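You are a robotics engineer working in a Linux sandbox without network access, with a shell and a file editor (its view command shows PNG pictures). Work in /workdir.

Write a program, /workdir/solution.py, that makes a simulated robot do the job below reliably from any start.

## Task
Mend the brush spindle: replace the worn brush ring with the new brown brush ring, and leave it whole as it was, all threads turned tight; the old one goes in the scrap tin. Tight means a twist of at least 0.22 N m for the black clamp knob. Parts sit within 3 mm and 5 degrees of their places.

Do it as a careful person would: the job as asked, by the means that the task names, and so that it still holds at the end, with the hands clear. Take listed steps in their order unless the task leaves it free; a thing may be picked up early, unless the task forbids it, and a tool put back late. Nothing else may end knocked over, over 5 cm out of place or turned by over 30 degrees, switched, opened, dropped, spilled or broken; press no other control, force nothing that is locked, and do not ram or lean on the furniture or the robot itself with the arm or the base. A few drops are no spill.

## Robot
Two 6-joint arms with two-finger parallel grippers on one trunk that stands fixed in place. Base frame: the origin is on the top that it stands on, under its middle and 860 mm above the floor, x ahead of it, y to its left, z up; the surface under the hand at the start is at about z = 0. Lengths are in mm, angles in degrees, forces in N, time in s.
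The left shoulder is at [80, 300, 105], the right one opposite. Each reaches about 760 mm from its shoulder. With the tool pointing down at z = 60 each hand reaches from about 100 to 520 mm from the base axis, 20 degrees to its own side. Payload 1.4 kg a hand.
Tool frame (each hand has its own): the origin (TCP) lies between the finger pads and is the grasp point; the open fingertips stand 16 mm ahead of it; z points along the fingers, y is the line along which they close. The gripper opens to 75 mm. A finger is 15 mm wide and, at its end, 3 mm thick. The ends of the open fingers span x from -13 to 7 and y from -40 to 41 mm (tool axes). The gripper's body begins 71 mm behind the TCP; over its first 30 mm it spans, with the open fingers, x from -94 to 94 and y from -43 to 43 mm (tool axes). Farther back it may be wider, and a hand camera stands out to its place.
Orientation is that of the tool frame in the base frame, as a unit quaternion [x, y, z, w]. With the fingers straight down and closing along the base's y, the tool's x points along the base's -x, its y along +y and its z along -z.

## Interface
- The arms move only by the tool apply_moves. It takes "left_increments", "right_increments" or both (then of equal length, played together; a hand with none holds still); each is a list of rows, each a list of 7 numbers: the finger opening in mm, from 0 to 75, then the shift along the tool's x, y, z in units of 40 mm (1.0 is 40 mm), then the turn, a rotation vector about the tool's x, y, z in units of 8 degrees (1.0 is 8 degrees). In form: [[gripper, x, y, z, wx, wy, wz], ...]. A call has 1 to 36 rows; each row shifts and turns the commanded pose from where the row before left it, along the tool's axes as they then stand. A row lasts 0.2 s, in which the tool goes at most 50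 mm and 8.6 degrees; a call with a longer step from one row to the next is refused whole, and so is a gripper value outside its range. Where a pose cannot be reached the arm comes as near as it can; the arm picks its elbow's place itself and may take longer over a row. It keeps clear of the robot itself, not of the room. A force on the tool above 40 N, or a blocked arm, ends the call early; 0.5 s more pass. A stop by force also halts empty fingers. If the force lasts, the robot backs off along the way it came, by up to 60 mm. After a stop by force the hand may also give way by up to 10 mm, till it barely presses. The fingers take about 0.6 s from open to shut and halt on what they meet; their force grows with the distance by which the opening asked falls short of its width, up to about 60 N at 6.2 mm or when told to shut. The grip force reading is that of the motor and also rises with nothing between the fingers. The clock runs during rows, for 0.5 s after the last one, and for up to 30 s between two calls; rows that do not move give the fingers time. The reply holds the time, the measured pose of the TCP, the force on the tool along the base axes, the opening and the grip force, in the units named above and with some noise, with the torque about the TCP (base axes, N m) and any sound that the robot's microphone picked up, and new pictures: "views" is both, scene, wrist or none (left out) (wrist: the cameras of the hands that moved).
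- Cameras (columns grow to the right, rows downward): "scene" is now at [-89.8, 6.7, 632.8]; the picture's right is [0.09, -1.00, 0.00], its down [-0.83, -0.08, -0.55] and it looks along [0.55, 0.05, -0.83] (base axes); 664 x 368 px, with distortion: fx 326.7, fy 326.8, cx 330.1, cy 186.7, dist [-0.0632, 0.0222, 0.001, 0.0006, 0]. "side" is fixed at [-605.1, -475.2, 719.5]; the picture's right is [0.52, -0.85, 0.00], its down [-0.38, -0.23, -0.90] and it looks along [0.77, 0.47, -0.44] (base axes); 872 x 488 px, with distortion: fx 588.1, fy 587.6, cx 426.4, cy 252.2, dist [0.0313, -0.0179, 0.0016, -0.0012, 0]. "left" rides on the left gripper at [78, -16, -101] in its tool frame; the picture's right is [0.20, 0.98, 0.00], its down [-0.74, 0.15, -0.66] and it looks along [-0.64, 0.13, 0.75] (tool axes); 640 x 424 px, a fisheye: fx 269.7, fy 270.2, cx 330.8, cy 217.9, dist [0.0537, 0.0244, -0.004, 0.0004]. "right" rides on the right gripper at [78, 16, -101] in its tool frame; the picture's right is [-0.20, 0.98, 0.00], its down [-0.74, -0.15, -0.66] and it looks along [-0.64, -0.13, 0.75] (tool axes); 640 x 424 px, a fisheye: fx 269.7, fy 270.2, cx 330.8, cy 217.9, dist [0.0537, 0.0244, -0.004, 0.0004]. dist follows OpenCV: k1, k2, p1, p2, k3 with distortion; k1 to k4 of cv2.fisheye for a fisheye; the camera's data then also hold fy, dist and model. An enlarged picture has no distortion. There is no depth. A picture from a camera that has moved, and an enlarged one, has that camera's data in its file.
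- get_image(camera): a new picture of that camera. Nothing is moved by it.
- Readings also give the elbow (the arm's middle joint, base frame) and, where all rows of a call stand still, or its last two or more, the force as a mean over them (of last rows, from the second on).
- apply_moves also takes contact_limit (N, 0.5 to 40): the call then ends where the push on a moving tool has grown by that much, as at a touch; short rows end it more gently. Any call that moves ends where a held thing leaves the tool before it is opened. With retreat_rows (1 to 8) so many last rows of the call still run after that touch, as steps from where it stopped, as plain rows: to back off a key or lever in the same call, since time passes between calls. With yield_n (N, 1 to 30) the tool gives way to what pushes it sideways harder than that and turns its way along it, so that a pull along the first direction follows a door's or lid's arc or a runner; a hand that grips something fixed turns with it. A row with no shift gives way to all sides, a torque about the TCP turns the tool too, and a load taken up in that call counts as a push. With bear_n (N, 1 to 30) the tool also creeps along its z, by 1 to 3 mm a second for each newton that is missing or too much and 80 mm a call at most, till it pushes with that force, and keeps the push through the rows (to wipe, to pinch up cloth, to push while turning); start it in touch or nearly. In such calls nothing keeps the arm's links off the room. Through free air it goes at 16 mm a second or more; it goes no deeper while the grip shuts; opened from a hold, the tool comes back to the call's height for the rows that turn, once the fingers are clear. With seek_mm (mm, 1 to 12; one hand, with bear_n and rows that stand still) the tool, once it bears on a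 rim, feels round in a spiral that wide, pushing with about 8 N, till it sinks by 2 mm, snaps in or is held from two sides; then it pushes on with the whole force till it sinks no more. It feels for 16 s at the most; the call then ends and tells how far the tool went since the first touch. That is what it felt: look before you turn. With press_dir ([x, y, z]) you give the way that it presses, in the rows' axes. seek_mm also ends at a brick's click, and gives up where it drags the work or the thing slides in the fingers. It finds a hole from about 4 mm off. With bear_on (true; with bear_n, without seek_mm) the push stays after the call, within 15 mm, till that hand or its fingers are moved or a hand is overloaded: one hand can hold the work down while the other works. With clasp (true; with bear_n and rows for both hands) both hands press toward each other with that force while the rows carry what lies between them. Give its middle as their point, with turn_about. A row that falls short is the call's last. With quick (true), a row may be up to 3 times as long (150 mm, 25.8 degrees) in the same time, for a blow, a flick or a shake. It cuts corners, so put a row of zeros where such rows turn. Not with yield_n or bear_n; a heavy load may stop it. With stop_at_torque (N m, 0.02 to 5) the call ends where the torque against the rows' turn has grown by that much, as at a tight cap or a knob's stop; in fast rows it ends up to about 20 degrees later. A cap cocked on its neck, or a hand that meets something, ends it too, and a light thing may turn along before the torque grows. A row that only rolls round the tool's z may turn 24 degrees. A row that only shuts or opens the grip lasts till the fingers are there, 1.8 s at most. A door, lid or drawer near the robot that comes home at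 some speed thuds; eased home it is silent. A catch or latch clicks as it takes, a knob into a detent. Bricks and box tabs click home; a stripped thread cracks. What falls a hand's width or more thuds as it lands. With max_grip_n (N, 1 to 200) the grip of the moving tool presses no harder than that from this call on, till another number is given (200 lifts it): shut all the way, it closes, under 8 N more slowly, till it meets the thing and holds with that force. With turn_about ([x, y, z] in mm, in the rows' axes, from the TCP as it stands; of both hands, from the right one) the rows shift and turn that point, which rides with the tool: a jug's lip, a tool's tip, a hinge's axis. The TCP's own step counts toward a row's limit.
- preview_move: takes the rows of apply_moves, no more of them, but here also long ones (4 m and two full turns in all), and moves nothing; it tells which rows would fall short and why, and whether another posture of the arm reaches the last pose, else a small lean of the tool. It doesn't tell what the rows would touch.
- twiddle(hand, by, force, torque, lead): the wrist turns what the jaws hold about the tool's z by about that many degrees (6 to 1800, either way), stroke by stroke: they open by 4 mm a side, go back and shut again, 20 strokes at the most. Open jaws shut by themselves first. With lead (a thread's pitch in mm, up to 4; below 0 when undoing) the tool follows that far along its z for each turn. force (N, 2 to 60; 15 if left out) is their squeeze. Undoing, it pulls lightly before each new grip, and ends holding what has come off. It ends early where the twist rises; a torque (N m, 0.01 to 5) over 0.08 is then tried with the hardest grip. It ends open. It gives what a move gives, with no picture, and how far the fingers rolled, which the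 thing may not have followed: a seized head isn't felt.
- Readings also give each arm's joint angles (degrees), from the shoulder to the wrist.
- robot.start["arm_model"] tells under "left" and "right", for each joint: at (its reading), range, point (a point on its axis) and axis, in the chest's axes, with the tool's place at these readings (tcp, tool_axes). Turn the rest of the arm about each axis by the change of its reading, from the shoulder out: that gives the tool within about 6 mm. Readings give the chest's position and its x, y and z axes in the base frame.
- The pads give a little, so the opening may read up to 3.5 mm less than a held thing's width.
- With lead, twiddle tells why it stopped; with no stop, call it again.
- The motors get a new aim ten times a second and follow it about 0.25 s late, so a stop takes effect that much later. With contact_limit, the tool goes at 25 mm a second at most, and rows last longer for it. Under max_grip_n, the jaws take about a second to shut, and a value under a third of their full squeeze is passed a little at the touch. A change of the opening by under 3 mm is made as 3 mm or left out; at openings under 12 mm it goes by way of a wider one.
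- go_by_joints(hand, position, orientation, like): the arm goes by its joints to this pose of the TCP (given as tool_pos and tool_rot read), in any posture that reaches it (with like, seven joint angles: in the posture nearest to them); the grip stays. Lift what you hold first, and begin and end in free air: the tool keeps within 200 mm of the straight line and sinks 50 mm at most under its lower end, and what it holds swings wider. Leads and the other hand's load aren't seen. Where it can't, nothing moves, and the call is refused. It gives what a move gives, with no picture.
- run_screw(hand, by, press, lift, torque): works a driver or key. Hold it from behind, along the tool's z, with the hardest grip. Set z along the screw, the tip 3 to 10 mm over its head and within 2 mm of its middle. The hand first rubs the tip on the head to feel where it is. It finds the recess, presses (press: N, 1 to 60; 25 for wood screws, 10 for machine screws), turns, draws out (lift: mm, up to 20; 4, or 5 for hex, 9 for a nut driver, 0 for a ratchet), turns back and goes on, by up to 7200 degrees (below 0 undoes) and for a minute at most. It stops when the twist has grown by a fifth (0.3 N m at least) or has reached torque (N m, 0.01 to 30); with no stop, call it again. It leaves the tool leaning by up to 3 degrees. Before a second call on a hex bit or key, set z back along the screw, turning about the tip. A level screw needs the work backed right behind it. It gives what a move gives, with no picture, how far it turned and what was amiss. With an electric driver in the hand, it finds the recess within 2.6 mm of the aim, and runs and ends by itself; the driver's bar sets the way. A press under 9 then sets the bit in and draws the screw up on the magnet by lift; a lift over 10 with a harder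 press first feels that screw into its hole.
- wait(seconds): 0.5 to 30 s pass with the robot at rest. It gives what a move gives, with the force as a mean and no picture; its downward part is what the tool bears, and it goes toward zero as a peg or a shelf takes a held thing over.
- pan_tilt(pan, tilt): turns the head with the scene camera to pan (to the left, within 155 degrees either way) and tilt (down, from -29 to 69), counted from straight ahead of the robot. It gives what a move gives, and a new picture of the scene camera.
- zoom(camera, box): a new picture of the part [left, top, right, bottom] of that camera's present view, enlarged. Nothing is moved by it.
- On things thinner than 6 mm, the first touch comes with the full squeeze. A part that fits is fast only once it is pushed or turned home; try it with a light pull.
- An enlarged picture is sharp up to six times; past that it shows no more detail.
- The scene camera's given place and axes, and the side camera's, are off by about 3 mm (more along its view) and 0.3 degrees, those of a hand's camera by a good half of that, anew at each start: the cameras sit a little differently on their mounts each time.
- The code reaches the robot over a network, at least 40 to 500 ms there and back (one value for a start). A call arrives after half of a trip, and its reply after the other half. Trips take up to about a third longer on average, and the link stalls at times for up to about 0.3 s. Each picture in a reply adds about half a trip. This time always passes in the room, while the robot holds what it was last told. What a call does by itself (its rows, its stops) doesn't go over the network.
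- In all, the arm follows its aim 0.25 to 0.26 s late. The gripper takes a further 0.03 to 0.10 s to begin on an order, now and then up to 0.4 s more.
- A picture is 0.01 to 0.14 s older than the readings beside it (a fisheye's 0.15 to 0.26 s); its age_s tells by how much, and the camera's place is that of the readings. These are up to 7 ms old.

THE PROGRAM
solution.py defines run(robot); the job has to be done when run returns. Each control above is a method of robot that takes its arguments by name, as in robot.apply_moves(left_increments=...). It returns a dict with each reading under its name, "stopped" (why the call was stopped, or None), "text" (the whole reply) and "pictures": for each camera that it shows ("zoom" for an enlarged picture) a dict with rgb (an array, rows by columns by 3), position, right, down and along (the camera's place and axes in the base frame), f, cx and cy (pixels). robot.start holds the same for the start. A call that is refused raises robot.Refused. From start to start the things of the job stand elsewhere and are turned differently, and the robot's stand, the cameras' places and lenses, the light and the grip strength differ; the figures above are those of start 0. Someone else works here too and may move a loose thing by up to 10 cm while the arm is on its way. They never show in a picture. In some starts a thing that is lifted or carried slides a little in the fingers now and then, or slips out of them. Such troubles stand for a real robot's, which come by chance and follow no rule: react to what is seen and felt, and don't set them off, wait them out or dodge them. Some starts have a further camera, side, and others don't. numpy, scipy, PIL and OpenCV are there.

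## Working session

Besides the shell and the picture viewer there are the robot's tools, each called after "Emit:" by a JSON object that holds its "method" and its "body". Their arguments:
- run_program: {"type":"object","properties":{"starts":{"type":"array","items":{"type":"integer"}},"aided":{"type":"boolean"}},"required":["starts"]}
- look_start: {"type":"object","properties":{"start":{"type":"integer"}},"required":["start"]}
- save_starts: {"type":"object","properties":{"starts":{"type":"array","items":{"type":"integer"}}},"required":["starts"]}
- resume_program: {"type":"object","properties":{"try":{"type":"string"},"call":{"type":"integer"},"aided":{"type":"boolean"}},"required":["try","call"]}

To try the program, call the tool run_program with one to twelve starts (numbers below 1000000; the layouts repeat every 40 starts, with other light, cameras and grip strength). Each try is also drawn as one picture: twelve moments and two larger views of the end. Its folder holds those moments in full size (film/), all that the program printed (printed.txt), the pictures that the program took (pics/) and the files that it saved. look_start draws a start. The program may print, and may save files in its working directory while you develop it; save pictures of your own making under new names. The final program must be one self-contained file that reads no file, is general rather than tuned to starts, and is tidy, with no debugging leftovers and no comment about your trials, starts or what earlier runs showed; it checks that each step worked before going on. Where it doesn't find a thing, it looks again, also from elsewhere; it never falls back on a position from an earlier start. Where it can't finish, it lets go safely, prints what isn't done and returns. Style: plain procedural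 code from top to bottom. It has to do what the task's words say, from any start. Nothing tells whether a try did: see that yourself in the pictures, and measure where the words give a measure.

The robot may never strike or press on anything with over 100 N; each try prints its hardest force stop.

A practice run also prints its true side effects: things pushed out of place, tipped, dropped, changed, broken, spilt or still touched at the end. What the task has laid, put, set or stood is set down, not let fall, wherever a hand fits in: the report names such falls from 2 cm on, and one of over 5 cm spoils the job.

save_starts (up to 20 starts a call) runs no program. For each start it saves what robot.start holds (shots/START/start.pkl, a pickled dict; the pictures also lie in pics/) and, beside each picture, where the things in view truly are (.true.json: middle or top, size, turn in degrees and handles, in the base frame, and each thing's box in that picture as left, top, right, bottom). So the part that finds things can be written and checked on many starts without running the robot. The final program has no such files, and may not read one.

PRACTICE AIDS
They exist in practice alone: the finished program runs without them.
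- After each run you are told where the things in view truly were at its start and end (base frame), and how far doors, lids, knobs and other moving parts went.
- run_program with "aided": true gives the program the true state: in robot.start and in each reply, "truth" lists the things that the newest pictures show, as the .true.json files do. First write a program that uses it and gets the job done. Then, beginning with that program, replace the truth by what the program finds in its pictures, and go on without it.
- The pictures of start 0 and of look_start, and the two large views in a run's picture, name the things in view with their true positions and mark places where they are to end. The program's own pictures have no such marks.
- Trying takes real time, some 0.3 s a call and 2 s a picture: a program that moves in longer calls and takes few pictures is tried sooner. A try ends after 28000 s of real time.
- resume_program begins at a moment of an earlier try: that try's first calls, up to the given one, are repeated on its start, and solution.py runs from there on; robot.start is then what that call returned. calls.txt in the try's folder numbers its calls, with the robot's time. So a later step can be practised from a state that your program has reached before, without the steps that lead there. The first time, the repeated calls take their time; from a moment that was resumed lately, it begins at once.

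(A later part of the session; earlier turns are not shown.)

```bash
cd /workdir; awk '/STAGE on brown/,0' runs/013_start8/log.txt | grep -v "likely\|colour" | cut -c1-120 | head -52; for s in 3 7 9; do echo $s; awk '/STAGE on brown/,0' runs/013_start$s/log.txt | grep -E "STAGE|touch|pull|search|likely" | cut -c1-90 | sed -E 's/^\[[0-9]+ [0-9]+s\] +//; s/ F .*//; s/real.*//' | tr -s ' ' | tr '\n' ';'; echo; done
```

```text
[415 692s] === STAGE on brown ring real 1712
[416 695s]   grasp brown ring [ 280.59 -200.34    5.47] 0
[420 704s]     inspect [ 280.59 -200.34    5.47] -> [ 279.86 -200.89    4.79] support 0.69
[425 711s]     steer 5 [ 0.19 -0.01  0.4 ]
[430 718s]     inspect [294.43  75.52   0.  ] -> [293.7   75.96   0.  ] support 0.62
[433 721s]     load [-0.55 -1.34 -0.59] lean [-0.17  0.02  0.  ] support 0.66 w 29.4
[434 721s]     hover [0.03 0.66 0.  ] 0.7
[439 729s]     steer 5 [-0.2   0.51  0.98]
[446 735s]     touch [294.7   75.11 141.03] behind 1.0 F [-0.5, 0.7, 0.2]
[452 745s]     touch [294.78  75.46  23.62] behind 4.3 F [-0.9, -1.8, 4.5]
[457 749s]     inspect [294.78  75.46  23.62] -> [294.29  75.53  24.68] support 0.65
[462 755s]     inspect [294.18  75.51  24.  ] -> [293.89  75.81  24.62] support 0.61
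[462 755s] === STAGE on lower spacer real 1813
[462 755s]   grasp lower spacer [157.27  84.84   0.26] 0
[466 765s]     inspect [157.27  84.84   0.26] -> [157.47  84.76   0.22] support 0.83
[469 771s]     steer 3 [-0.4   0.49  0.47]
[474 778s]     inspect [294.18  75.51   0.  ] -> [294.02  76.34   0.  ] support 0.65
[477 781s]     load [ 1.22 -1.55  0.73] lean [ 0.02  0.13 -0.  ] support 0.7 w 23.9
[478 781s]     hover [0.16 0.64 0.  ] 0.67
[482 788s]     steer 4 [ 0.11 -0.21  0.47]
[486 791s]     touch [293.68  76.17 157.8 ] behind 8.27 F [0.0, -1.4, 3.5]
[487 793s]     drawn 1.42 F [-0.1, -0.9, -1.1]
[490 794s]     load [ 0.57 -0.14  0.06] lean [-0.04 -0.1   0.  ] support 0.69 w 23.9
[491 794s]     hover [ 0.1  -0.04  0.  ] 0.66
[496 802s]     steer 5 [0.02 0.21 1.1 ]
[499 805s]     touch [295.81  78.43 159.36] behind 7.46 F [1.2, 0.8, 2.2]
[500 807s]     drawn 1.19 F [0.5, -0.9, -0.7]
[503 808s]     load [ 0.48 -0.15  0.11] lean [-0.04 -0.08 -0.  ] support 0.72 w 23.9
[504 808s]     hover [0.06 0.17 0.  ] 0.68
[509 816s]     steer 5 [-0.81  0.23  1.44]
[512 819s]     touch [298.88  79.33 159.6 ] behind 8.05 F [0.2, 0.4, 2.2]
[513 821s]     drawn 0.93 F [-0.4, 0.4, -0.8]
[516 822s]     inspect [294.41  75.61   0.  ] -> [294.13  76.23   0.  ] support 0.65
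[519 825s]     load [ 0.16 -0.02  0.03] lean [-0.   -0.11 -0.  ] support 0.71 w 23.9
[520 825s]     hover [0.15 0.23 0.  ] 0.64
[525 833s]     steer 5 [ 0.73  0.46 -0.32]
[529 836s]     touch [294.03  81.72 158.93] behind 8.62 F [1.3, 0.1, 2.4]
[530 838s]     drawn 1.47 F [-0.1, -1.6, 0.3]
[533 840s]     load [ 0.37 -0.09  0.07] lean [ 0.03 -0.14  0.  ] support 0.7 w 23.9
[534 840s]     hover [0.14 0.39 0.  ] 0.65
[537 845s]     steer 3 [-0.36  0.28 -0.03]
[541 848s]     touch [297.57  81.3  159.36] behind 9.35 F [0.1, 0.9, 2.8]
[542 851s]     drawn 1.68 F [-0.9, -0.4, -0.2]
[545 852s]     load [ 0.01 -0.    0.01] lean [-0.03 -0.03  0.  ] support 0.71 w 23.9
[546 852s]     hover [ 0.02 -0.16  0.  ] 0.68
[551 859s]     steer 5 [ 0.14  0.74 -0.93]
[555 863s]     touch [297.52  78.08 159.27] behind 8.34 F [-0.1, 0.8, 3.1]
[556 865s]     drawn 2.22 F [0.1, -1.0, -1.1]
[559 866s]     inspect [294.28  75.7    0.  ] -> [294.24  76.64   0.  ] support 0.64
[562 870s]     load [ 2.05 -0.51  0.34] lean [ 0.12 -0.26 -0.  ] support 0.68 w 23.6
[563 870s]     hover [0.15 0.59 0.  ] 0.6
[568 877s]     steer 5 [0.61 0.45 1.12]
3
=== STAGE on brown ring ;touch [293.94 78. 158.85] behind 8.64;touch [293.34 76.59 140.78] behind 4.0;touch [293.79 75.98 25.07] behind 4.07;=== STAGE on lower spacer ;touch [292.99 74.97 141. ] behind 0.67;touch [294.43 74.93 55.34] behind 5.62;=== STAGE on black ring ;touch [294.1 76.12 140.44] behind -0.61;touch [293.88 76.36 67.7 ] behind 6.3;=== STAGE on upper spacer ;touch [293.63 76.06 142.51] behind -1.83;touch [294.34 76.6 98.87] behind 4.49;=== STAGE on felt ring ;touch [293.67 76.49 140.92] behind -2.34;touch [294.31 76.7 110.38] behind 4.69;=== STAGE on washer ;touch [295.07 77.7 141.95] behind 1.1;touch [294.92 77.14 141.06] behind 5.11;=== STAGE knob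 ;touch [292.99 78.26 158.72] behind 5.77;pull 0.73;=== STAGE done ;
7
=== STAGE on brown ring ;touch [292.6 75.87 142.03] behind 0.58;touch [292.79 76.17 24.01] behind 5.39;=== STAGE on lower spacer ;touch [296.3 79.71 159.71] behind 7.06;touch [295.35 79.08 159.46] behind 7.76;touch [297.07 80.18 159.75] behind 7.02;touch [293.82 81.46 160. ] behind 7.96;touch [296.77 79.59 159.97] behind 7.33;touch [295.82 78.59 159.56] behind 9.07;touch [298.45 84.11 159.38] behind 9.72;touch [291.31 74.32 141.23] behind -1.04;touch [291.71 74.01 55.58] behind 4.12;=== STAGE on black ring ;touch [292.6 75.79 140.61] behind 0.1;touch [294.18 76.04 66.63] behind 4.99;=== STAGE on upper spacer ;likely [ 94.83 146.43 2. ] 0.69;likely [235.83 338.43 2. ] 0.49;likely [358.83 125.43 2. ] 0.39;touch [293.98 75.87 142.03] behind -3.59;touch [294.45 76.15 98.34] behind 5.74;=== STAGE on felt ring ;touch [294.03 75.92 140.8 ] behind -0.11;touch [294.8 76.09 109.51] behind 6.79;=== STAGE on washer ;touch [293.87 76.75 142.08] behind 1.85;touch [293.86 76.31 140.49] behind 4.41;=== STAGE knob ;touch [291.63 77.89 158.67] behind 3.9;pull 0.11;=== STAGE done ;
9
=== STAGE on brown ring ;touch [297.5 74.82 141.62] behind 1.2;touch [298.44 74.97 24.05] behind 4.05;=== STAGE on lower spacer ;touch [297.05 74.96 140.59] behind 1.5;touch [297.78 74.05 55.57] behind 4.35;=== STAGE on black ring ;touch [296.52 77.35 149.96] behind 8.74;touch [295.88 75.94 142.48] behind 1.76;touch [296.51 76.68 67.51] behind 4.87;=== STAGE on upper spacer ;touch [297.34 76.16 139.98] behind -1.25;touch [298.06 76.04 98.51] behind 4.87;=== STAGE on felt ring ;touch [297.66 76.31 141.2 ] behind 0.34;touch [298.15 76.41 110.02] behind 6.87;=== STAGE on washer ;touch [297.1 74.84 142.19] behind -0.64;touch [297.64 75.12 140.81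] behind 4.62;=== STAGE knob ;likely [353.24 226.9 2. ] 0.46;likely [131.24 58.9 2. ] 0.44;likely [308.24 211.9 2. ] 0.32;touch [295.72 76.84 159. ] behind 3.03;pull 0.68;=== STAGE done ;
```

```bash
cd /workdir; wc -l src/*.py dev/*.py; ls runs
```

```text
   346 src/a_kin.py
   239 src/b_see.py
   113 src/c_move.py
   229 src/d_bench.py
   277 src/e_job.py
   134 src/f_knob.py
    61 src/g_run.py
  1404 dev/S.py
    84 dev/ba.py
     5 dev/dbg.py
    29 dev/draw.py
    14 dev/e1.py
    26 dev/e2.py
    87 dev/e3.py
    24 dev/e4.py
    12 dev/ed.py
    36 dev/errfit.py
    49 dev/exp_head.py
    23 dev/fing.py
    62 dev/harness.py
    39 dev/kin.py
    24 dev/meas.py
    18 dev/t_cal.py
    19 dev/t_find.py
    32 dev/t_fit.py
    17 dev/t_held.py
    25 dev/t_load.py
    30 dev/t_model.py
    22 dev/t_plane.py
    20 dev/t_prof.py
    33 dev/t_prof2.py
    17 dev/t_prof3.py
    37 dev/t_prof4.py
    23 dev/t_reach.py
    21 dev/t_spin.py
    24 dev/t_spots.py
    30 dev/t_tin.py
    16 dev/v1.py
    11 dev/v2.py
  3712 total
003_start0
004_start0
005_start0
005_start5
006_start11
007_start11
008_start11
009_start11
010_start11
011_start11
012_start1
012_start2
012_start3
012_start4
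013_start3
013_start5
013_start6
013_start7
013_start8
013_start9
```

```bash
cd /workdir; cat src/a_kin.py src/b_see.py
```

```text
"""Replace the worn brush ring on the polisher spindle.

Each arm first calibrates itself from the pictures of its hand camera. The parts then come off
the spindle one by one and go back in the reverse order, with the new ring at the bottom.
Lengths are in mm, angles in degrees unless a name says otherwise.
"""
import cv2
import numpy as np
from scipy.linalg import block_diag
from scipy.optimize import least_squares
from scipy.spatial import ConvexHull, cKDTree
from scipy.spatial.transform import Rotation

UP = np.array([0.0, 0.0, 1.0])
FLAT = np.array([1.0, 1.0, 0.0])
JOINTS = [0, 1, 3, 4, 5, 6]


# ---------------------------------------------------------------- geometry and kinematics

def turn(vector):
    """Rotation matrix of a rotation vector in degrees."""
    return Rotation.from_rotvec(vector, degrees=True).as_matrix()


def turn_between(start, end):
    """Rotation vector in degrees, in base axes, that takes one orientation to the other."""
    return Rotation.from_matrix(end @ start.T).as_rotvec(degrees=True)


def unit(v):
    return v / np.maximum(np.linalg.norm(v, axis=-1, keepdims=True), 1e-12)


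def righting(axis):
    """The smallest rotation that makes this axis point up."""
    return turn(np.degrees(np.arccos(np.clip(axis[2], -1, 1))) * unit(np.cross(axis, UP)))


def heading(azimuth):
    return np.array([np.cos(np.radians(azimuth)), np.sin(np.radians(azimuth)), 0.0])


def hand_axes(azimuth, tilt, roll=0.0):
    """Fingers pointing down, leant forward by tilt along azimuth, and rolled about themselves."""
    return turn(azimuth * UP) @ turn([0, -tilt, 0]) @ np.diag([-1.0, 1.0, -1.0]) @ turn(roll * UP)


def squared_up(axes):
    u, _, v = np.linalg.svd(axes)
    return u @ v


def cross_matrices(v):
    return np.cross(np.eye(3), v[..., None, :])


def chain(arm, q):
    """Joint axes, points on them and the tool pose for the joint angles q."""
    rot, shift = np.eye(3), arm["chest"]
    steps = turn(arm["axes"] * (q - arm["zero"])[:, None])
    axes, points = np.empty((6, 3)), np.empty((6, 3))
    for j, (axis, point, step) in enumerate(zip(arm["axes"], arm["points"], steps)):
        axes[j], points[j] = rot @ axis, rot @ point + shift
        shift = shift + rot @ (point - step @ point)
        rot = rot @ step
    return axes, points, rot @ arm["tcp"] + shift, rot @ arm["tool"]


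def jacobian(axes, points, at):
    """Shift of the point `at` and turn of the hand for one degree of each joint."""
    return np.vstack([np.radians(np.cross(axes, at - points)).T, axes.T])


def joint_loads(arm, q):
    """Rough torque of the arm's own weight on each joint, in N m."""
    axes, points, tcp, _ = chain(arm, q)
    lumps = [(1, 1.2, (points[1] + points[2]) / 2), (2, 1.0, (points[2] + points[3]) / 2),
             (3, 0.5, points[4]), (4, 0.4, points[5]), (5, 0.7, (points[5] + tcp) / 2)]
    loads = np.zeros(6)
    for link, mass, centre in lumps:
        arms = np.cross(centre - points[:link + 1], -0.00981 * mass * UP)
        loads[:link + 1] += (arms * axes[:link + 1]).sum(1)
    return loads


def true_chain(arm, q, play):
    """Like chain, but as the arm truly stands at the readings q."""
    axes, points, tcp, rot = chain(arm, q + arm["offset"] + (USUAL_FLEX + arm["flex"]) * joint_loads(arm, q) + play)
    level, shift = arm["level"], arm["shift"]
    return axes @ level.T, points @ level.T + shift, level @ tcp + shift, level @ rot


def true_pose(arm, q, pos, rot, play):
    """Where the hand truly is when it reads (q, pos, rot)."""
    _, _, pos0, rot0 = chain(arm, q)
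    _, _, pos1, rot1 = true_chain(arm, q, play)
    change = rot1 @ rot0.T
    return pos1 + change @ (pos - pos0), change @ rot


def solve_joints(arm, pos, rot):
    """Joint readings that put the hand truly at this pose, and how far they fall short."""
    q = np.array([arm["axes"][0][2] * azimuth_to(arm, pos), 10.0, 100.0, 40.0, 90.0, 0.0])
    weight = np.array([1.0, 1.0, 1.0, 3.0, 3.0, 3.0])
    for _ in range(40):
        axes, points, now, now_rot = true_chain(arm, q, arm["play"])
        error = weight * np.r_[pos - now, turn_between(now_rot, rot)]
        jac = weight[:, None] * jacobian(axes, points, now)
        step = np.linalg.solve(jac.T @ jac + 0.01 * np.eye(6), jac.T @ error)
        before, q = q, np.clip(q + step / max(1.0, np.abs(step).max() / 20), *arm["limits"])
        if np.abs(q - before).max() < 0.002:
            break
    return q, np.linalg.norm(error)


def azimuth_to(arm, pos):
    way = pos[:2] - arm["foot"][:2]
    return np.degrees(np.arctan2(way[1], way[0]))


def read_pose(reply, hand):
    q = np.array(reply[hand + "_joint angles"], float)[JOINTS]
    return q, np.array(reply[hand + "_tool_pos"], float), Rotation.from_quat(reply[hand + "_tool_rot"]).as_matrix()


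def opening(arm):
    return arm["reply"][arm["hand"] + "_gripper_width"]


def new_arm(start, hand):
    """Everything that is known about one arm; calibration fills in the errors."""
    model, lens = start["arm_model"][hand], start["pictures"][hand]
    _, pos, rot = read_pose(start, hand)
    chest = np.array(start["chest position"], float)
    points = np.array(model["point"], float)[JOINTS]
    tool = squared_up(np.array(model["tool_axes"], float).T)
    return {
        "hand": hand, "chest": chest, "foot": (chest + points[0]) * FLAT, "points": points,
        "axes": unit(np.array(model["axis"], float)[JOINTS]), "zero": np.array(model["at"], float)[JOINTS],
        "limits": np.array(model["range"], float)[JOINTS].T, "tcp": np.array(model["tcp"], float), "tool": tool,
        "lens": {key: lens[key] for key in ("f", "fy", "cx", "cy", "dist", "model")},
        "size": lens["rgb"].shape[1::-1], "eye": rot.T @ (lens["position"] - pos), "eye_rot": tool.T @ picture_axes(lens),
        "offset": np.zeros(6), "flex": np.zeros(6), "mount": np.zeros(6), "play": np.zeros(6),
        "level": np.eye(3), "shift": np.zeros(3), "views": [], "map": None,
        "aim": (pos, rot), "reply": start, "grip": 75.0, "load": None,
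    }


# ---------------------------------------------------------------- cameras

def picture_axes(picture):
    return squared_up(np.array([picture["right"], picture["down"], picture["along"]], float).T)


def lens_pixels(lens, local):
    """Pixels of points given in the camera's own axes."""
    x, y, z = local[..., 0], local[..., 1], local[..., 2]
    if lens.get("model") == "fisheye":
        radius = np.maximum(np.hypot(x, y), 1e-9)
        angle = np.arctan2(radius, z)
        scale = angle * np.polyval(np.r_[lens["dist"][::-1], 1], angle ** 2) / radius
    else:
        scale = 1 / np.maximum(z, 1e-3)
    return np.stack([lens["f"] * x * scale + lens["cx"], lens.get("fy", lens["f"]) * y * scale + lens["cy"]], -1)


def lens_rays(lens, pixels):
    """Unit rays, in the camera's own axes, through these pixels."""
    flat = (pixels - [lens["cx"], lens["cy"]]) / [lens["f"], lens.get("fy", lens["f"])]
    if lens.get("model") != "fisheye":
        return unit(np.concatenate([flat, np.ones_like(flat[..., :1])], -1))
    angles = np.linspace(0, 1.7, 2000)
    angle = np.interp(np.linalg.norm(flat, axis=-1), angles * np.polyval(np.r_[lens["dist"][::-1], 1], angles ** 2), angles)
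    return np.concatenate([unit(flat) * np.sin(angle)[..., None], np.cos(angle)[..., None]], -1)


def project(view, points):
    return lens_pixels(view["lens"], (points - view["pos"]) @ view["rot"])


def place_view(arm, view):
    """Work out the true place of the camera, and of the hand, for a picture of this arm."""
    pos, rot = true_pose(arm, view["q"], view["read_pos"], view["read_rot"], view["play"])
    view["pos"], view["rot"] = pos + rot @ arm["mount"][:3], rot @ turn(arm["mount"][3:])
    view["tool_rot"] = rot @ arm["eye_rot"].T
    view["tool_pos"] = pos - view["tool_rot"] @ arm["eye"]
    return view


def new_view(arm, picture):
    lens = {key: picture[key] for key in ("f", "fy", "cx", "cy", "dist", "model") if key in picture}
    return place_view(arm, {
        "rgb": picture["rgb"], "lens": lens, "q": read_pose(arm["reply"], arm["hand"])[0], "play": arm["play"].copy(),
        "read_pos": np.array(picture["position"], float), "read_rot": picture_axes(picture),
        "opening": opening(arm), "load": arm["load"] and (arm["load"]["shapes"][0], *arm["load"]["in_hand"])})


# ---------------------------------------------------------------- self-calibration

PLAY = np.array([0.15, 0.06, 0.07, 0.07, 0.07, 0.07])
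SPREAD = np.r_[[0.3, 0.5, 0.5, 3.0, 3.0, 3.0], [0.01, 0.03, 0.04, 0.15, 0.15, 0.15], [2.0] * 3, [0.2] * 3]
USUAL_FLEX = np.array([0.0, 0.04, 0.03, 0.2, 0.2, 0.2])


def add_features(view):
    grey = cv2.cvtColor(view["rgb"], cv2.COLOR_RGB2GRAY)
    keys, view["marks"] = cv2.SIFT_create(contrastThreshold=0.015, enable_precise_upscale=True).detectAndCompute(grey, None)
    view["pixels"] = np.array([key.pt for key in keys]).reshape(-1, 2)
    view["rays"] = lens_rays(view["lens"], view["pixels"])


def match_views(a, b, slack):
    """Pairs of features that look alike and fit the two cameras' places within slack (radians)."""
    pairs = cv2.BFMatcher().knnMatch(a["marks"], b["marks"], k=2)
    pairs = np.array([(m.queryIdx, m.trainIdx) for m, n in pairs if m.distance < 0.75 * n.distance], int).reshape(-1, 2)
    ray_a, ray_b = a["rays"][pairs[:, 0]] @ a["rot"].T, b["rays"][pairs[:, 1]] @ b["rot"].T
    riding = np.linalg.norm(a["pixels"][pairs[:, 0]] - b["pixels"][pairs[:, 1]], axis=1) < 3
    off_plane = np.abs((ray_a * np.cross(unit(a["pos"] - b["pos"]), ray_b)).sum(1))
    return pairs[(off_plane < slack) & ~riding]


def find_landmarks(views, slack):
    """Chain the matches into landmarks: their places, and their sightings (view, feature, landmark)."""
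    parent = {}

    def root(key):
        while parent.setdefault(key, key) != key:
            key = parent[key]
        return key

    for i, a in enumerate(views):
        for j, b in enumerate(views[:i]):
            for m, n in match_views(a, b, slack):
                parent[root((i, m))] = root((j, n))
    tracks = {}
    for key in list(parent):
        tracks.setdefault(root(key), []).append(key)
    places, sightings = [], []
    for track in tracks.values():
        if len(track) < 3 or len({i for i, _ in track}) < len(track):
            continue
        eyes = np.array([views[i]["pos"] for i, _ in track])
        rays = np.array([views[i]["rot"] @ views[i]["rays"][m] for i, m in track])
        across = np.eye(3) - rays[:, :, None] * rays[:, None, :]
        place = np.linalg.solve(across.sum(0) + 1e-9 * np.eye(3), np.einsum("nij,nj->i", across, eyes))
        distance = np.linalg.norm(place - eyes, axis=1)
        miss = np.linalg.norm(unit(place - eyes) - rays, axis=1)
        if np.ptp(eyes, axis=0).max() > 50 and miss.max() < slack and 120 < distance.min() < 3000:
            sightings += [(i, m, len(places)) for i, m in track]
            places.append(place)
    return np.array(places).reshape(-1, 3), np.array(sightings, int).reshape(-1, 3)


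def sighting_terms(places, eyes, rays, focal, scatter):
    """Robustly weighted misses in pixels, their derivatives by landmark and by camera, and the plain misses."""
    distance = np.linalg.norm(places - eyes, axis=1)[:, None]
    sight = (places - eyes) / distance
    miss = focal * (sight - rays)
    size = np.linalg.norm(miss, axis=1)
    weight = (1 / 0.3 / np.sqrt(1 + (size / scatter) ** 2))[:, None, None]
    by_place = weight * focal * (np.eye(3) - sight[:, :, None] * sight[:, None, :]) / distance[:, :, None]
    by_camera = np.concatenate([-by_place, weight * np.radians(focal) * cross_matrices(rays)], 2)
    return weight[:, 0] * miss, by_place, by_camera, size


def view_jacobian(arm, view):
    axes, points, _, _ = true_chain(arm, view["q"], view["play"])
    return jacobian(axes, points, view["pos"])


def calibrate(arm, slack):
    """Bundle adjustment of joint offsets, joint flex, camera mount, play and landmarks; gives the misses."""
    views = arm["views"]
    places, sightings = find_landmarks(views, slack)
    if len(places) < 40:
        return None
    count, (seen_in, _, seen) = len(views), sightings.T
    local = np.array([views[i]["rays"][m] for i, m, _ in sightings])
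    prior = 1 / np.r_[SPREAD, np.tile(PLAY, count)] ** 2
    for round_ in range(25):
        eyes, rots = np.array([v["pos"] for v in views]), np.array([v["rot"] for v in views])
        rays = np.einsum("nij,nj->ni", rots[seen_in], local)
        scatter = max(0.4, 150 * slack * 0.7 ** round_)
        miss, by_place, by_camera, size = sighting_terms(places[seen], eyes[seen_in], rays, arm["lens"]["f"], scatter)
        place_h, place_g = np.tile(1e-5 * np.eye(3), (len(places), 1, 1)), np.zeros((len(places), 3))
        camera_h, camera_g = np.zeros((count, 6, 6)), np.zeros((count, 6))
        for jac, hessian, gradient, index in ((by_place, place_h, place_g, seen), (by_camera, camera_h, camera_g, seen_in)):
            np.add.at(hessian, index, jac.transpose(0, 2, 1) @ jac)
            np.add.at(gradient, index, np.einsum("nij,ni->nj", jac, miss))
        link = np.zeros((count, 6, len(places), 3))
        link[seen_in, :, seen, :] = by_camera.transpose(0, 2, 1) @ by_place
        link = link.reshape(6 * count, -1, 3)
        place_inverse = np.linalg.inv(place_h)
        carried = np.einsum("axi,xij->axj", link, place_inverse).reshape(6 * count, -1)
        hessian = block_diag(*camera_h) - carried @ link.reshape(6 * count, -1).T
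        gradient = camera_g.ravel() - carried @ place_g.ravel()
        jacs = [view_jacobian(arm, v) for v in views]
        shared = [np.hstack([j, j * joint_loads(arm, v["q"]), block_diag(v["rot"], v["rot"])]) for j, v in zip(jacs, views)]
        effect = np.hstack([np.vstack(shared), block_diag(*jacs)])
        errors = np.concatenate([arm["offset"], arm["flex"], arm["mount"]] + [v["play"] for v in views])
        step = -np.linalg.solve(effect.T @ hessian @ effect + np.diag(prior), effect.T @ gradient + prior * errors)
        places = places - np.einsum("xij,xj->xi", place_inverse, place_g + np.einsum("axi,a->xi", link, effect @ step))
        arm["offset"], arm["flex"], arm["mount"], *plays = (errors + step).reshape(-1, 6)
        for view, play in zip(views, plays):
            view["play"] = play
            place_view(arm, view)
    good = (size < 0.8) & (np.bincount(seen, size < 0.8)[seen] >= 3)
    arm["map"] = {"places": places[seen[good]], "marks": np.array([views[i]["marks"][m] for i, m, _ in sightings[good]])}
    return size


def rebase(arm, old, new, axis=UP):
    """Shift and level the calibrated frame, which the pictures alone leave open: old goes to new, axis goes up."""
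    level = righting(axis)
    shift = new - level @ old
    arm["level"], arm["shift"] = level @ arm["level"], level @ arm["shift"] + shift
    arm["foot"] = (level @ arm["foot"] + shift) * FLAT
    arm["map"]["places"] = arm["map"]["places"] @ level.T + shift
    for view in arm["views"]:
        place_view(arm, view)


def fix_on_map(arm, view):
    """Find the joints' present play from the landmarks that this picture shows."""
    add_features(view)
    places, marks = arm["map"]["places"], arm["map"]["marks"]
    near = cKDTree(project(view, places)).query_ball_point(view["pixels"], 6.0)
    pairs = []
    for feature, options in enumerate(near):
        if options:
            unlike = np.linalg.norm(marks[options] - view["marks"][feature], axis=1)
            if unlike.min() < 230:
                pairs.append((feature, options[unlike.argmin()]))
    if len(pairs) < 15:
        return 0
    features, landmarks = np.array(pairs).T
    for scatter in (3, 2, 1, 0.6, 0.4, 0.4, 0.4):
        rays = view["rays"][features] @ view["rot"].T
        miss, _, by_camera, size = sighting_terms(places[landmarks], view["pos"], rays, arm["lens"]["f"], scatter)
        jac = by_camera.reshape(-1, 6) @ view_jacobian(arm, view)
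        prior = 1 / (2 * PLAY) ** 2
        view["play"] = view["play"] - np.linalg.solve(jac.T @ jac + np.diag(prior), jac.T @ miss.ravel() + prior * view["play"])
        place_view(arm, view)
    arm["play"] = view["play"].copy()
    return int((size < 0.8).sum())


# ---------------------------------------------------------------- shapes and their outlines

# A shape is a list of coaxial cylinders (radius, foot, top, edges); the letters name the edges
# that show in a picture: t the top rim, b the bottom rim, s the sides. A bore has no height.
# A rim that isn't round has one radius for each angle in ROUND, and its thing one shape for each way it may face.
ROUND = np.radians(np.arange(0, 360, 2))
NECK = [(16.0, 20.0, 30.0, "tbs"), (15.0, 30.0, 31.0, "t"), (6.2, 31.0, 31.0, "t")]
BRUSH = [(35.0, 1.0, 15.5, ""), (22.0, 15.5, 19.0, "t"), (21.0, 19.0, 20.0, "t")] + NECK
FELT = [(37.6, 1.5, 19.0, "tbs"), (30.3, 19.0, 19.0, "t"), (21.0, 19.0, 20.0, "t")] + NECK
SPACER = [(13.0, 0.7, 11.2, "tbs"), (12.2, 11.2, 12.0, "t"), (6.2, 12.0, 12.0, "t")]
WASHER = [(18.0, 0.7, 8.2, "tbs"), (17.2, 8.2, 9.0, "t"), (6.2, 9.0, 9.0, "t")]
SPINDLE = [(20.0, 12.0, 23.3, "tbs"), (19.3, 23.3, 24.0, "t"), (5.0, 24.0, 147.5, "s"), (4.0, 150.0, 157.3, "bs"), (3.0, 157.3, 159.0, "t")]
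KNOBS = [[(11.0, 0.0, 6.0, "bs"), (17.6 * star, 6.7, 17.9, "tb"), (15.8 * star, 17.9, 20.0, "t"), (4.6 * star, 20.0, 20.0, "t")]
         for star in 1 + 0.07 * np.cos(6 * (ROUND - np.radians(np.arange(0, 60, 5))[:, None]))]
TINS = [[(61.2 * (np.cos(angles) ** 22 + np.sin(angles) ** 22) ** (-1 / 22), 1.0, 28.0, "t")]
        for angles in ROUND - np.radians(np.arange(0, 90, 2))[:, None]]

FINGER = [(6, 0, 16), (-5, 0, 16), (6, 3, 16), (-5, 3, 16), (-40, 0, -38), (-40, 0, -70), (13, 0, -70),
          (-30, 30, -70), (13, 30, -70), (13, 30, -55)]
PALM = [(x, y, z) for x in (-40, 13) for y in (-75, 75) for z in (-130, -68)]
FINGER_FACES, PALM_FACES = ConvexHull(FINGER).equations, ConvexHull(PALM).equations
BENCH_LOW, BENCH_HIGH = np.array([60.0, -420.0]), np.array([560.0, 480.0])


def raised(shape, by):
    return [(radius, foot + by, top + by, edges) for radius, foot, top, edges in shape]


def behind_hand(view, points, margin=1.5):
    """Which points the camera's own hand hides, with what it holds."""
    eye = (view["pos"] - view["tool_pos"]) @ view["tool_rot"]
    local = (points - view["tool_pos"]) @ view["tool_rot"]
    jaw = np.array([0, view["opening"] / 2, 0])
    hidden = np.zeros(len(points), bool)
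    for faces, mirror, shift in ((FINGER_FACES, [1, 1, 1], jaw), (FINGER_FACES, [1, -1, 1], jaw), (PALM_FACES, [1, 1, 1], 0)):
        start = faces[:, :3] @ (eye * mirror - shift) + faces[:, 3] - margin
        rate = ((local - eye) * mirror) @ faces[:, :3].T
        crossing = -start / np.where(np.abs(rate) < 1e-9, 1e-9, rate)
        hidden |= np.where(rate < 0, crossing, 0).max(1) < np.where(rate < 0, 1, crossing).min(1).clip(max=1)
    if view["load"]:
        shape, foot_point, axis = view["load"]
        axes = facing(axis, eye)
        hidden |= behind_shape(shape, (eye - foot_point) @ axes, (local - foot_point) @ axes)
    return hidden


def behind_shape(shape, eye, points):
    """Which points the shape hides from the eye; all is given in the shape's own axes."""
    way = eye - points
    rise = np.where(np.abs(way[:, 2]) < 1e-9, 1e-9, way[:, 2])
    nearest = -(points[:, :2] * way[:, :2]).sum(1) / (way[:, :2] ** 2).sum(1)
    hidden = np.zeros(len(points), bool)
    for radius, foot, top, _ in shape:
        if top - foot > 0.5:
            low, high = np.sort([(foot + 0.1 - points[:, 2]) / rise, (top - 0.1 - points[:, 2]) / rise], axis=0)
            closest = points[:, :2] + np.clip(nearest, np.maximum(low, 0), high)[:, None] * way[:, :2]
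            hidden |= (high > 0) & (np.linalg.norm(closest, axis=1) < np.min(radius) - 0.1)
    return hidden


def facing(axis, way):
    """Axes with z along the axis and x towards way."""
    side = unit(np.cross(axis, way))
    return np.column_stack([np.cross(side, axis), side, axis])


def in_picture(view, pixels, margin=3):
    height, width = view["rgb"].shape[:2]
    inside = (pixels > margin).all(-1) & (pixels < [width - 1 - margin, height - 1 - margin]).all(-1)
    if view["lens"].get("model") == "fisheye":
        inside &= np.linalg.norm(pixels - [width / 2, height / 2], axis=-1) < 0.48 * width
    return inside


def outline(view, shape, foot_point, axis=UP, spacing=1.5):
    """Points on the visible edges of a shape, and the edges' normals in the picture."""
    axes = facing(axis, view["pos"] - foot_point)
    eye = (view["pos"] - foot_point) @ axes
    points, tangents = [], []
    for radius, foot, top, edges in shape:
        angles = np.linspace(0, 2 * np.pi, max(16, int(6 * np.min(radius) / spacing)), endpoint=False)
        radii = np.interp(angles + np.arctan2(axes[1, 0], axes[0, 0]), ROUND, radius + 0 * ROUND, period=2 * np.pi)
        rim = radii[:, None] * np.column_stack([np.cos(angles), np.sin(angles), 0 * angles])
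        for letter, height in (("t", top), ("b", foot)):
            if letter in edges:
                points.append(rim + height * UP)
                tangents.append(unit(np.roll(rim, -1, 0) - np.roll(rim, 1, 0)))
        if "s" in edges:
            heights = np.arange(foot + 1, top - 0.9, spacing)[:, None]
            graze = np.degrees(np.arccos(min(1, radius / eye[0])))
            for angle in (graze, -graze):
                points.append(radius * heading(angle) + heights * UP)
                tangents.append(np.tile(UP, (len(heights), 1)))
    points, tangents = np.vstack(points), np.vstack(tangents)
    seen = ~behind_shape(shape, eye, points)
    points, tangents = points[seen] @ axes.T + foot_point, tangents[seen] @ axes.T
    pixels = project(view, points)
    normals = unit(project(view, points + 0.2 * tangents) - pixels) @ [[0, 1], [-1, 0]]
    seen = in_picture(view, pixels) & ~behind_hand(view, points)
    return points[seen], normals[seen]


# ---------------------------------------------------------------- fitting shapes to pictures

def sample(image, pixels):
    flat = pixels.reshape(-1, 2).astype(np.float32)
    padded = np.vstack([flat, np.zeros((-len(flat) % 1024 + 1024, 2), np.float32)]).reshape(-1, 1024, 2)
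    values = cv2.remap(image, padded, None, cv2.INTER_LINEAR)
    return values.reshape(-1, *image.shape[2:])[:len(flat)].reshape(*pixels.shape[:-1], *image.shape[2:])


def slopes(view, blur):
    """Slopes of brightness and of two colour differences along the picture's columns and rows."""
    if ("slopes", blur) not in view:
        mix = np.float32([[0.58, 1.1, 0.6], [0.58, -1.1, 0.6], [0.58, 0, -1.2]])
        image = cv2.GaussianBlur((16 * np.sqrt(view["rgb"] + np.float32(12))) @ mix, (0, 0), blur)
        view["slopes", blur] = [cv2.Sobel(image, cv2.CV_32F, *order, scale=blur / 8) for order in ((1, 0), (0, 1))]
    return view["slopes", blur]


def edge_field(view, blur):
    """Direction of the edges as (cos, sin) of the doubled angle, fading where they are faint."""
    if ("edges", blur) not in view:
        dx, dy = slopes({"rgb": view["rgb"]}, blur)
        xx, yy, xy = (dx * dx).sum(2), (dy * dy).sum(2), (dx * dy).sum(2)
        view["edges", blur] = np.dstack([xx - yy, 2 * xy]) / (xx + yy + 25)[..., None]
    return view["edges", blur]


def pixels_per_mm(view, point):
    across = unit(np.cross(point - view["pos"], view["rot"][:, 1]))
    return np.linalg.norm(project(view, point + across) - project(view, point))


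def outline_scores(views, shape, foot_point, shifts, grain, axis=UP):
    """How well the outline lies on edges, from about 0 to 1, for each shift of the shape."""
    total, count = np.zeros(len(shifts)), 0
    for view in views:
        points, normals = outline(view, shape, foot_point, axis, spacing=max(1.5, 1.5 * grain))
        blur = float(np.clip(np.round(grain * pixels_per_mm(view, foot_point)) / 2, 0.8, 6))
        doubled = np.column_stack([normals[:, 0] ** 2 - normals[:, 1] ** 2, 2 * normals[:, 0] * normals[:, 1]])
        total += (sample(edge_field(view, blur), project(view, points + shifts[:, None])) * doubled).sum((1, 2))
        count += len(points)
    return total / (count + 15)


def shift_grid(ways, reaches, grain):
    """All shifts along these directions, each up to its reach."""
    steps = np.meshgrid(*[np.arange(-(reach // grain), reach // grain + 1) * grain for reach in reaches])
    return np.column_stack([step.ravel() for step in steps]) @ np.array(ways, float)


def edge_offsets(view, pixels, normals, reach, blur):
    """Distance along each normal to the clearest edge within reach, and how clear that is."""
    steps = np.linspace(-reach, reach, 21)
    dx, dy = (sample(slope, pixels[:, None] + steps[:, None] * normals[:, None]) for slope in slopes(view, blur))
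    nx, ny = normals[:, 0, None, None], normals[:, 1, None, None]
    across, along = np.linalg.norm(dx * nx + dy * ny, axis=2), np.linalg.norm(dx * ny - dy * nx, axis=2)
    left, middle, right = across[:, :-2], across[:, 1:-1], across[:, 2:]
    clear = np.where((middle >= left) & (middle > right), np.maximum(middle - 2 * along[:, 1:-1], 0), 0)
    best = (np.arange(len(pixels)), (np.sqrt(clear) * np.exp(-(steps[1:-1] / reach) ** 2)).argmax(1))
    between = 0.5 * (right - left)[best] / np.maximum((2 * middle - left - right)[best], 1e-6)
    return steps[1:-1][best[1]] + np.clip(between, -1, 1) * reach / 10, clear[best] ** 2 / (clear[best] ** 2 + 9)


def refine(views, shape, foot_point, freedoms, axis=UP):
    """Settle the shape on the edges. Each row of freedoms is a likely shift and turn (about the foot point)."""
    freedoms, amounts = np.array(freedoms, float), np.zeros(len(freedoms))
    point, direction = foot_point, axis
    for reach in (2.0, 1.5, 1.2, 1.0, 0.8, 0.8, 0.8):
        hessian, gradient, support, count = np.eye(len(amounts)), -amounts, 0, 0
        for view in views:
            points, normals = outline(view, shape, point, direction, spacing=1.0)
            scale, pixels = pixels_per_mm(view, point), project(view, points)
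            blur = float(np.clip(np.round(0.6 * scale) / 2, 0.8, 3))
            offsets, clear = edge_offsets(view, pixels, normals, max(reach * scale, 1.5), blur)
            motions = freedoms[:, None, :3] + np.cross(np.radians(freedoms[:, None, 3:]), points - point)
            jac = ((project(view, points + 0.01 * motions) - pixels) * normals).sum(2).T / 0.01
            noise = max(0.35 * reach * scale, 0.5)
            weight = clear / (1 + (offsets / noise) ** 2)
            hessian, gradient = hessian + jac.T @ (jac * weight[:, None]) / (2 * noise) ** 2, gradient + jac.T @ (weight * offsets) / (2 * noise) ** 2
            support, count = support + weight.sum(), count + len(points)
        amounts = amounts + np.linalg.solve(hessian, gradient)
        change = amounts @ freedoms
        point, direction = foot_point + change[:3], turn(change[3:]) @ axis
    return point, direction, support / (count + 10)


def free(shift=(0, 0, 0), lean=(0, 0, 0), axes=np.eye(3)):
    """Freedoms for refine: likely shifts along, and turns about, the given axes."""
    rows = block_diag(axes.T * np.array(shift)[:, None], axes.T * np.array(lean)[:, None])
    return rows[rows.any(1)]


def best_fit(views, shapes, poses, shifts, grain):
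    """Score, shape, foot point and axis of the best among these shapes, poses and shifts."""
    fits = []
    for shape in shapes:
        for foot_point, axis in poses:
            scores = outline_scores(views, shape, foot_point, shifts, grain, axis)
            fits.append((scores.max(), shape, foot_point + shifts[scores.argmax()], axis))
    return max(fits, key=lambda fit: fit[0])


def close_fit(view, shapes, poses, shifts, freedoms, count):
    """Refine the first pose as it is and the likeliest shifted ones, a few at each distance from the camera.

    Gives foot point, axis and support of the best fit; the first pose wins where there is little to choose.
    """
    starts = []
    for foot_point, axis in poses:
        layers = np.round(shifts @ unit(foot_point - view["pos"]) / 3)
        scores = np.array([outline_scores([view], shape, foot_point, shifts, 1.5, axis) for shape in shapes])
        for layer in np.unique(layers):
            kind, shift = np.unravel_index(np.where(layers == layer, scores, -1).argmax(), scores.shape)
            starts.append((scores[kind, shift], shapes[kind], foot_point + shifts[shift], axis))
    starts.sort(key=lambda start: -start[0])
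    starts = [(0, starts[0][1], *poses[0])] + starts[:count]
    fits = [refine([view], shape, foot_point, freedoms, axis) for _, shape, foot_point, axis in starts]
    best = np.argmax([fit[2] + 0.04 * (number == 0) for number, fit in enumerate(fits)])
    return refine([view], starts[best][1], fits[best][0], freedoms, fits[best][1])


def likely_places(views, shapes, centre, radius, heights, grain):
    """Foot points within radius of centre at which the shape may stand, the best first."""
    tiles = [centre * FLAT + shift for shift in shift_grid(np.eye(3)[:2], (radius, radius), 60) if np.linalg.norm(shift) <= radius]
    shifts, fits = shift_grid(np.eye(3)[:2], (32, 32), grain), []
    for tile in tiles:
        seen_in = [view for view in views if in_picture(view, project(view, tile), -20)]
        if seen_in and BENCH_LOW[0] < tile[0] < BENCH_HIGH[0] and BENCH_LOW[1] < tile[1] < BENCH_HIGH[1]:
            fits.append(best_fit(seen_in, shapes, [(tile + height * UP, UP) for height in heights], shifts, grain))
    places = []
    for score, _, place, _ in sorted(fits, key=lambda fit: -fit[0]):
        if all(np.linalg.norm(place - other) > 20 for other in places):
            places.append(place)
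            DEBUG("    likely", place, score) if len(places) < 4 else 0
    return places
```

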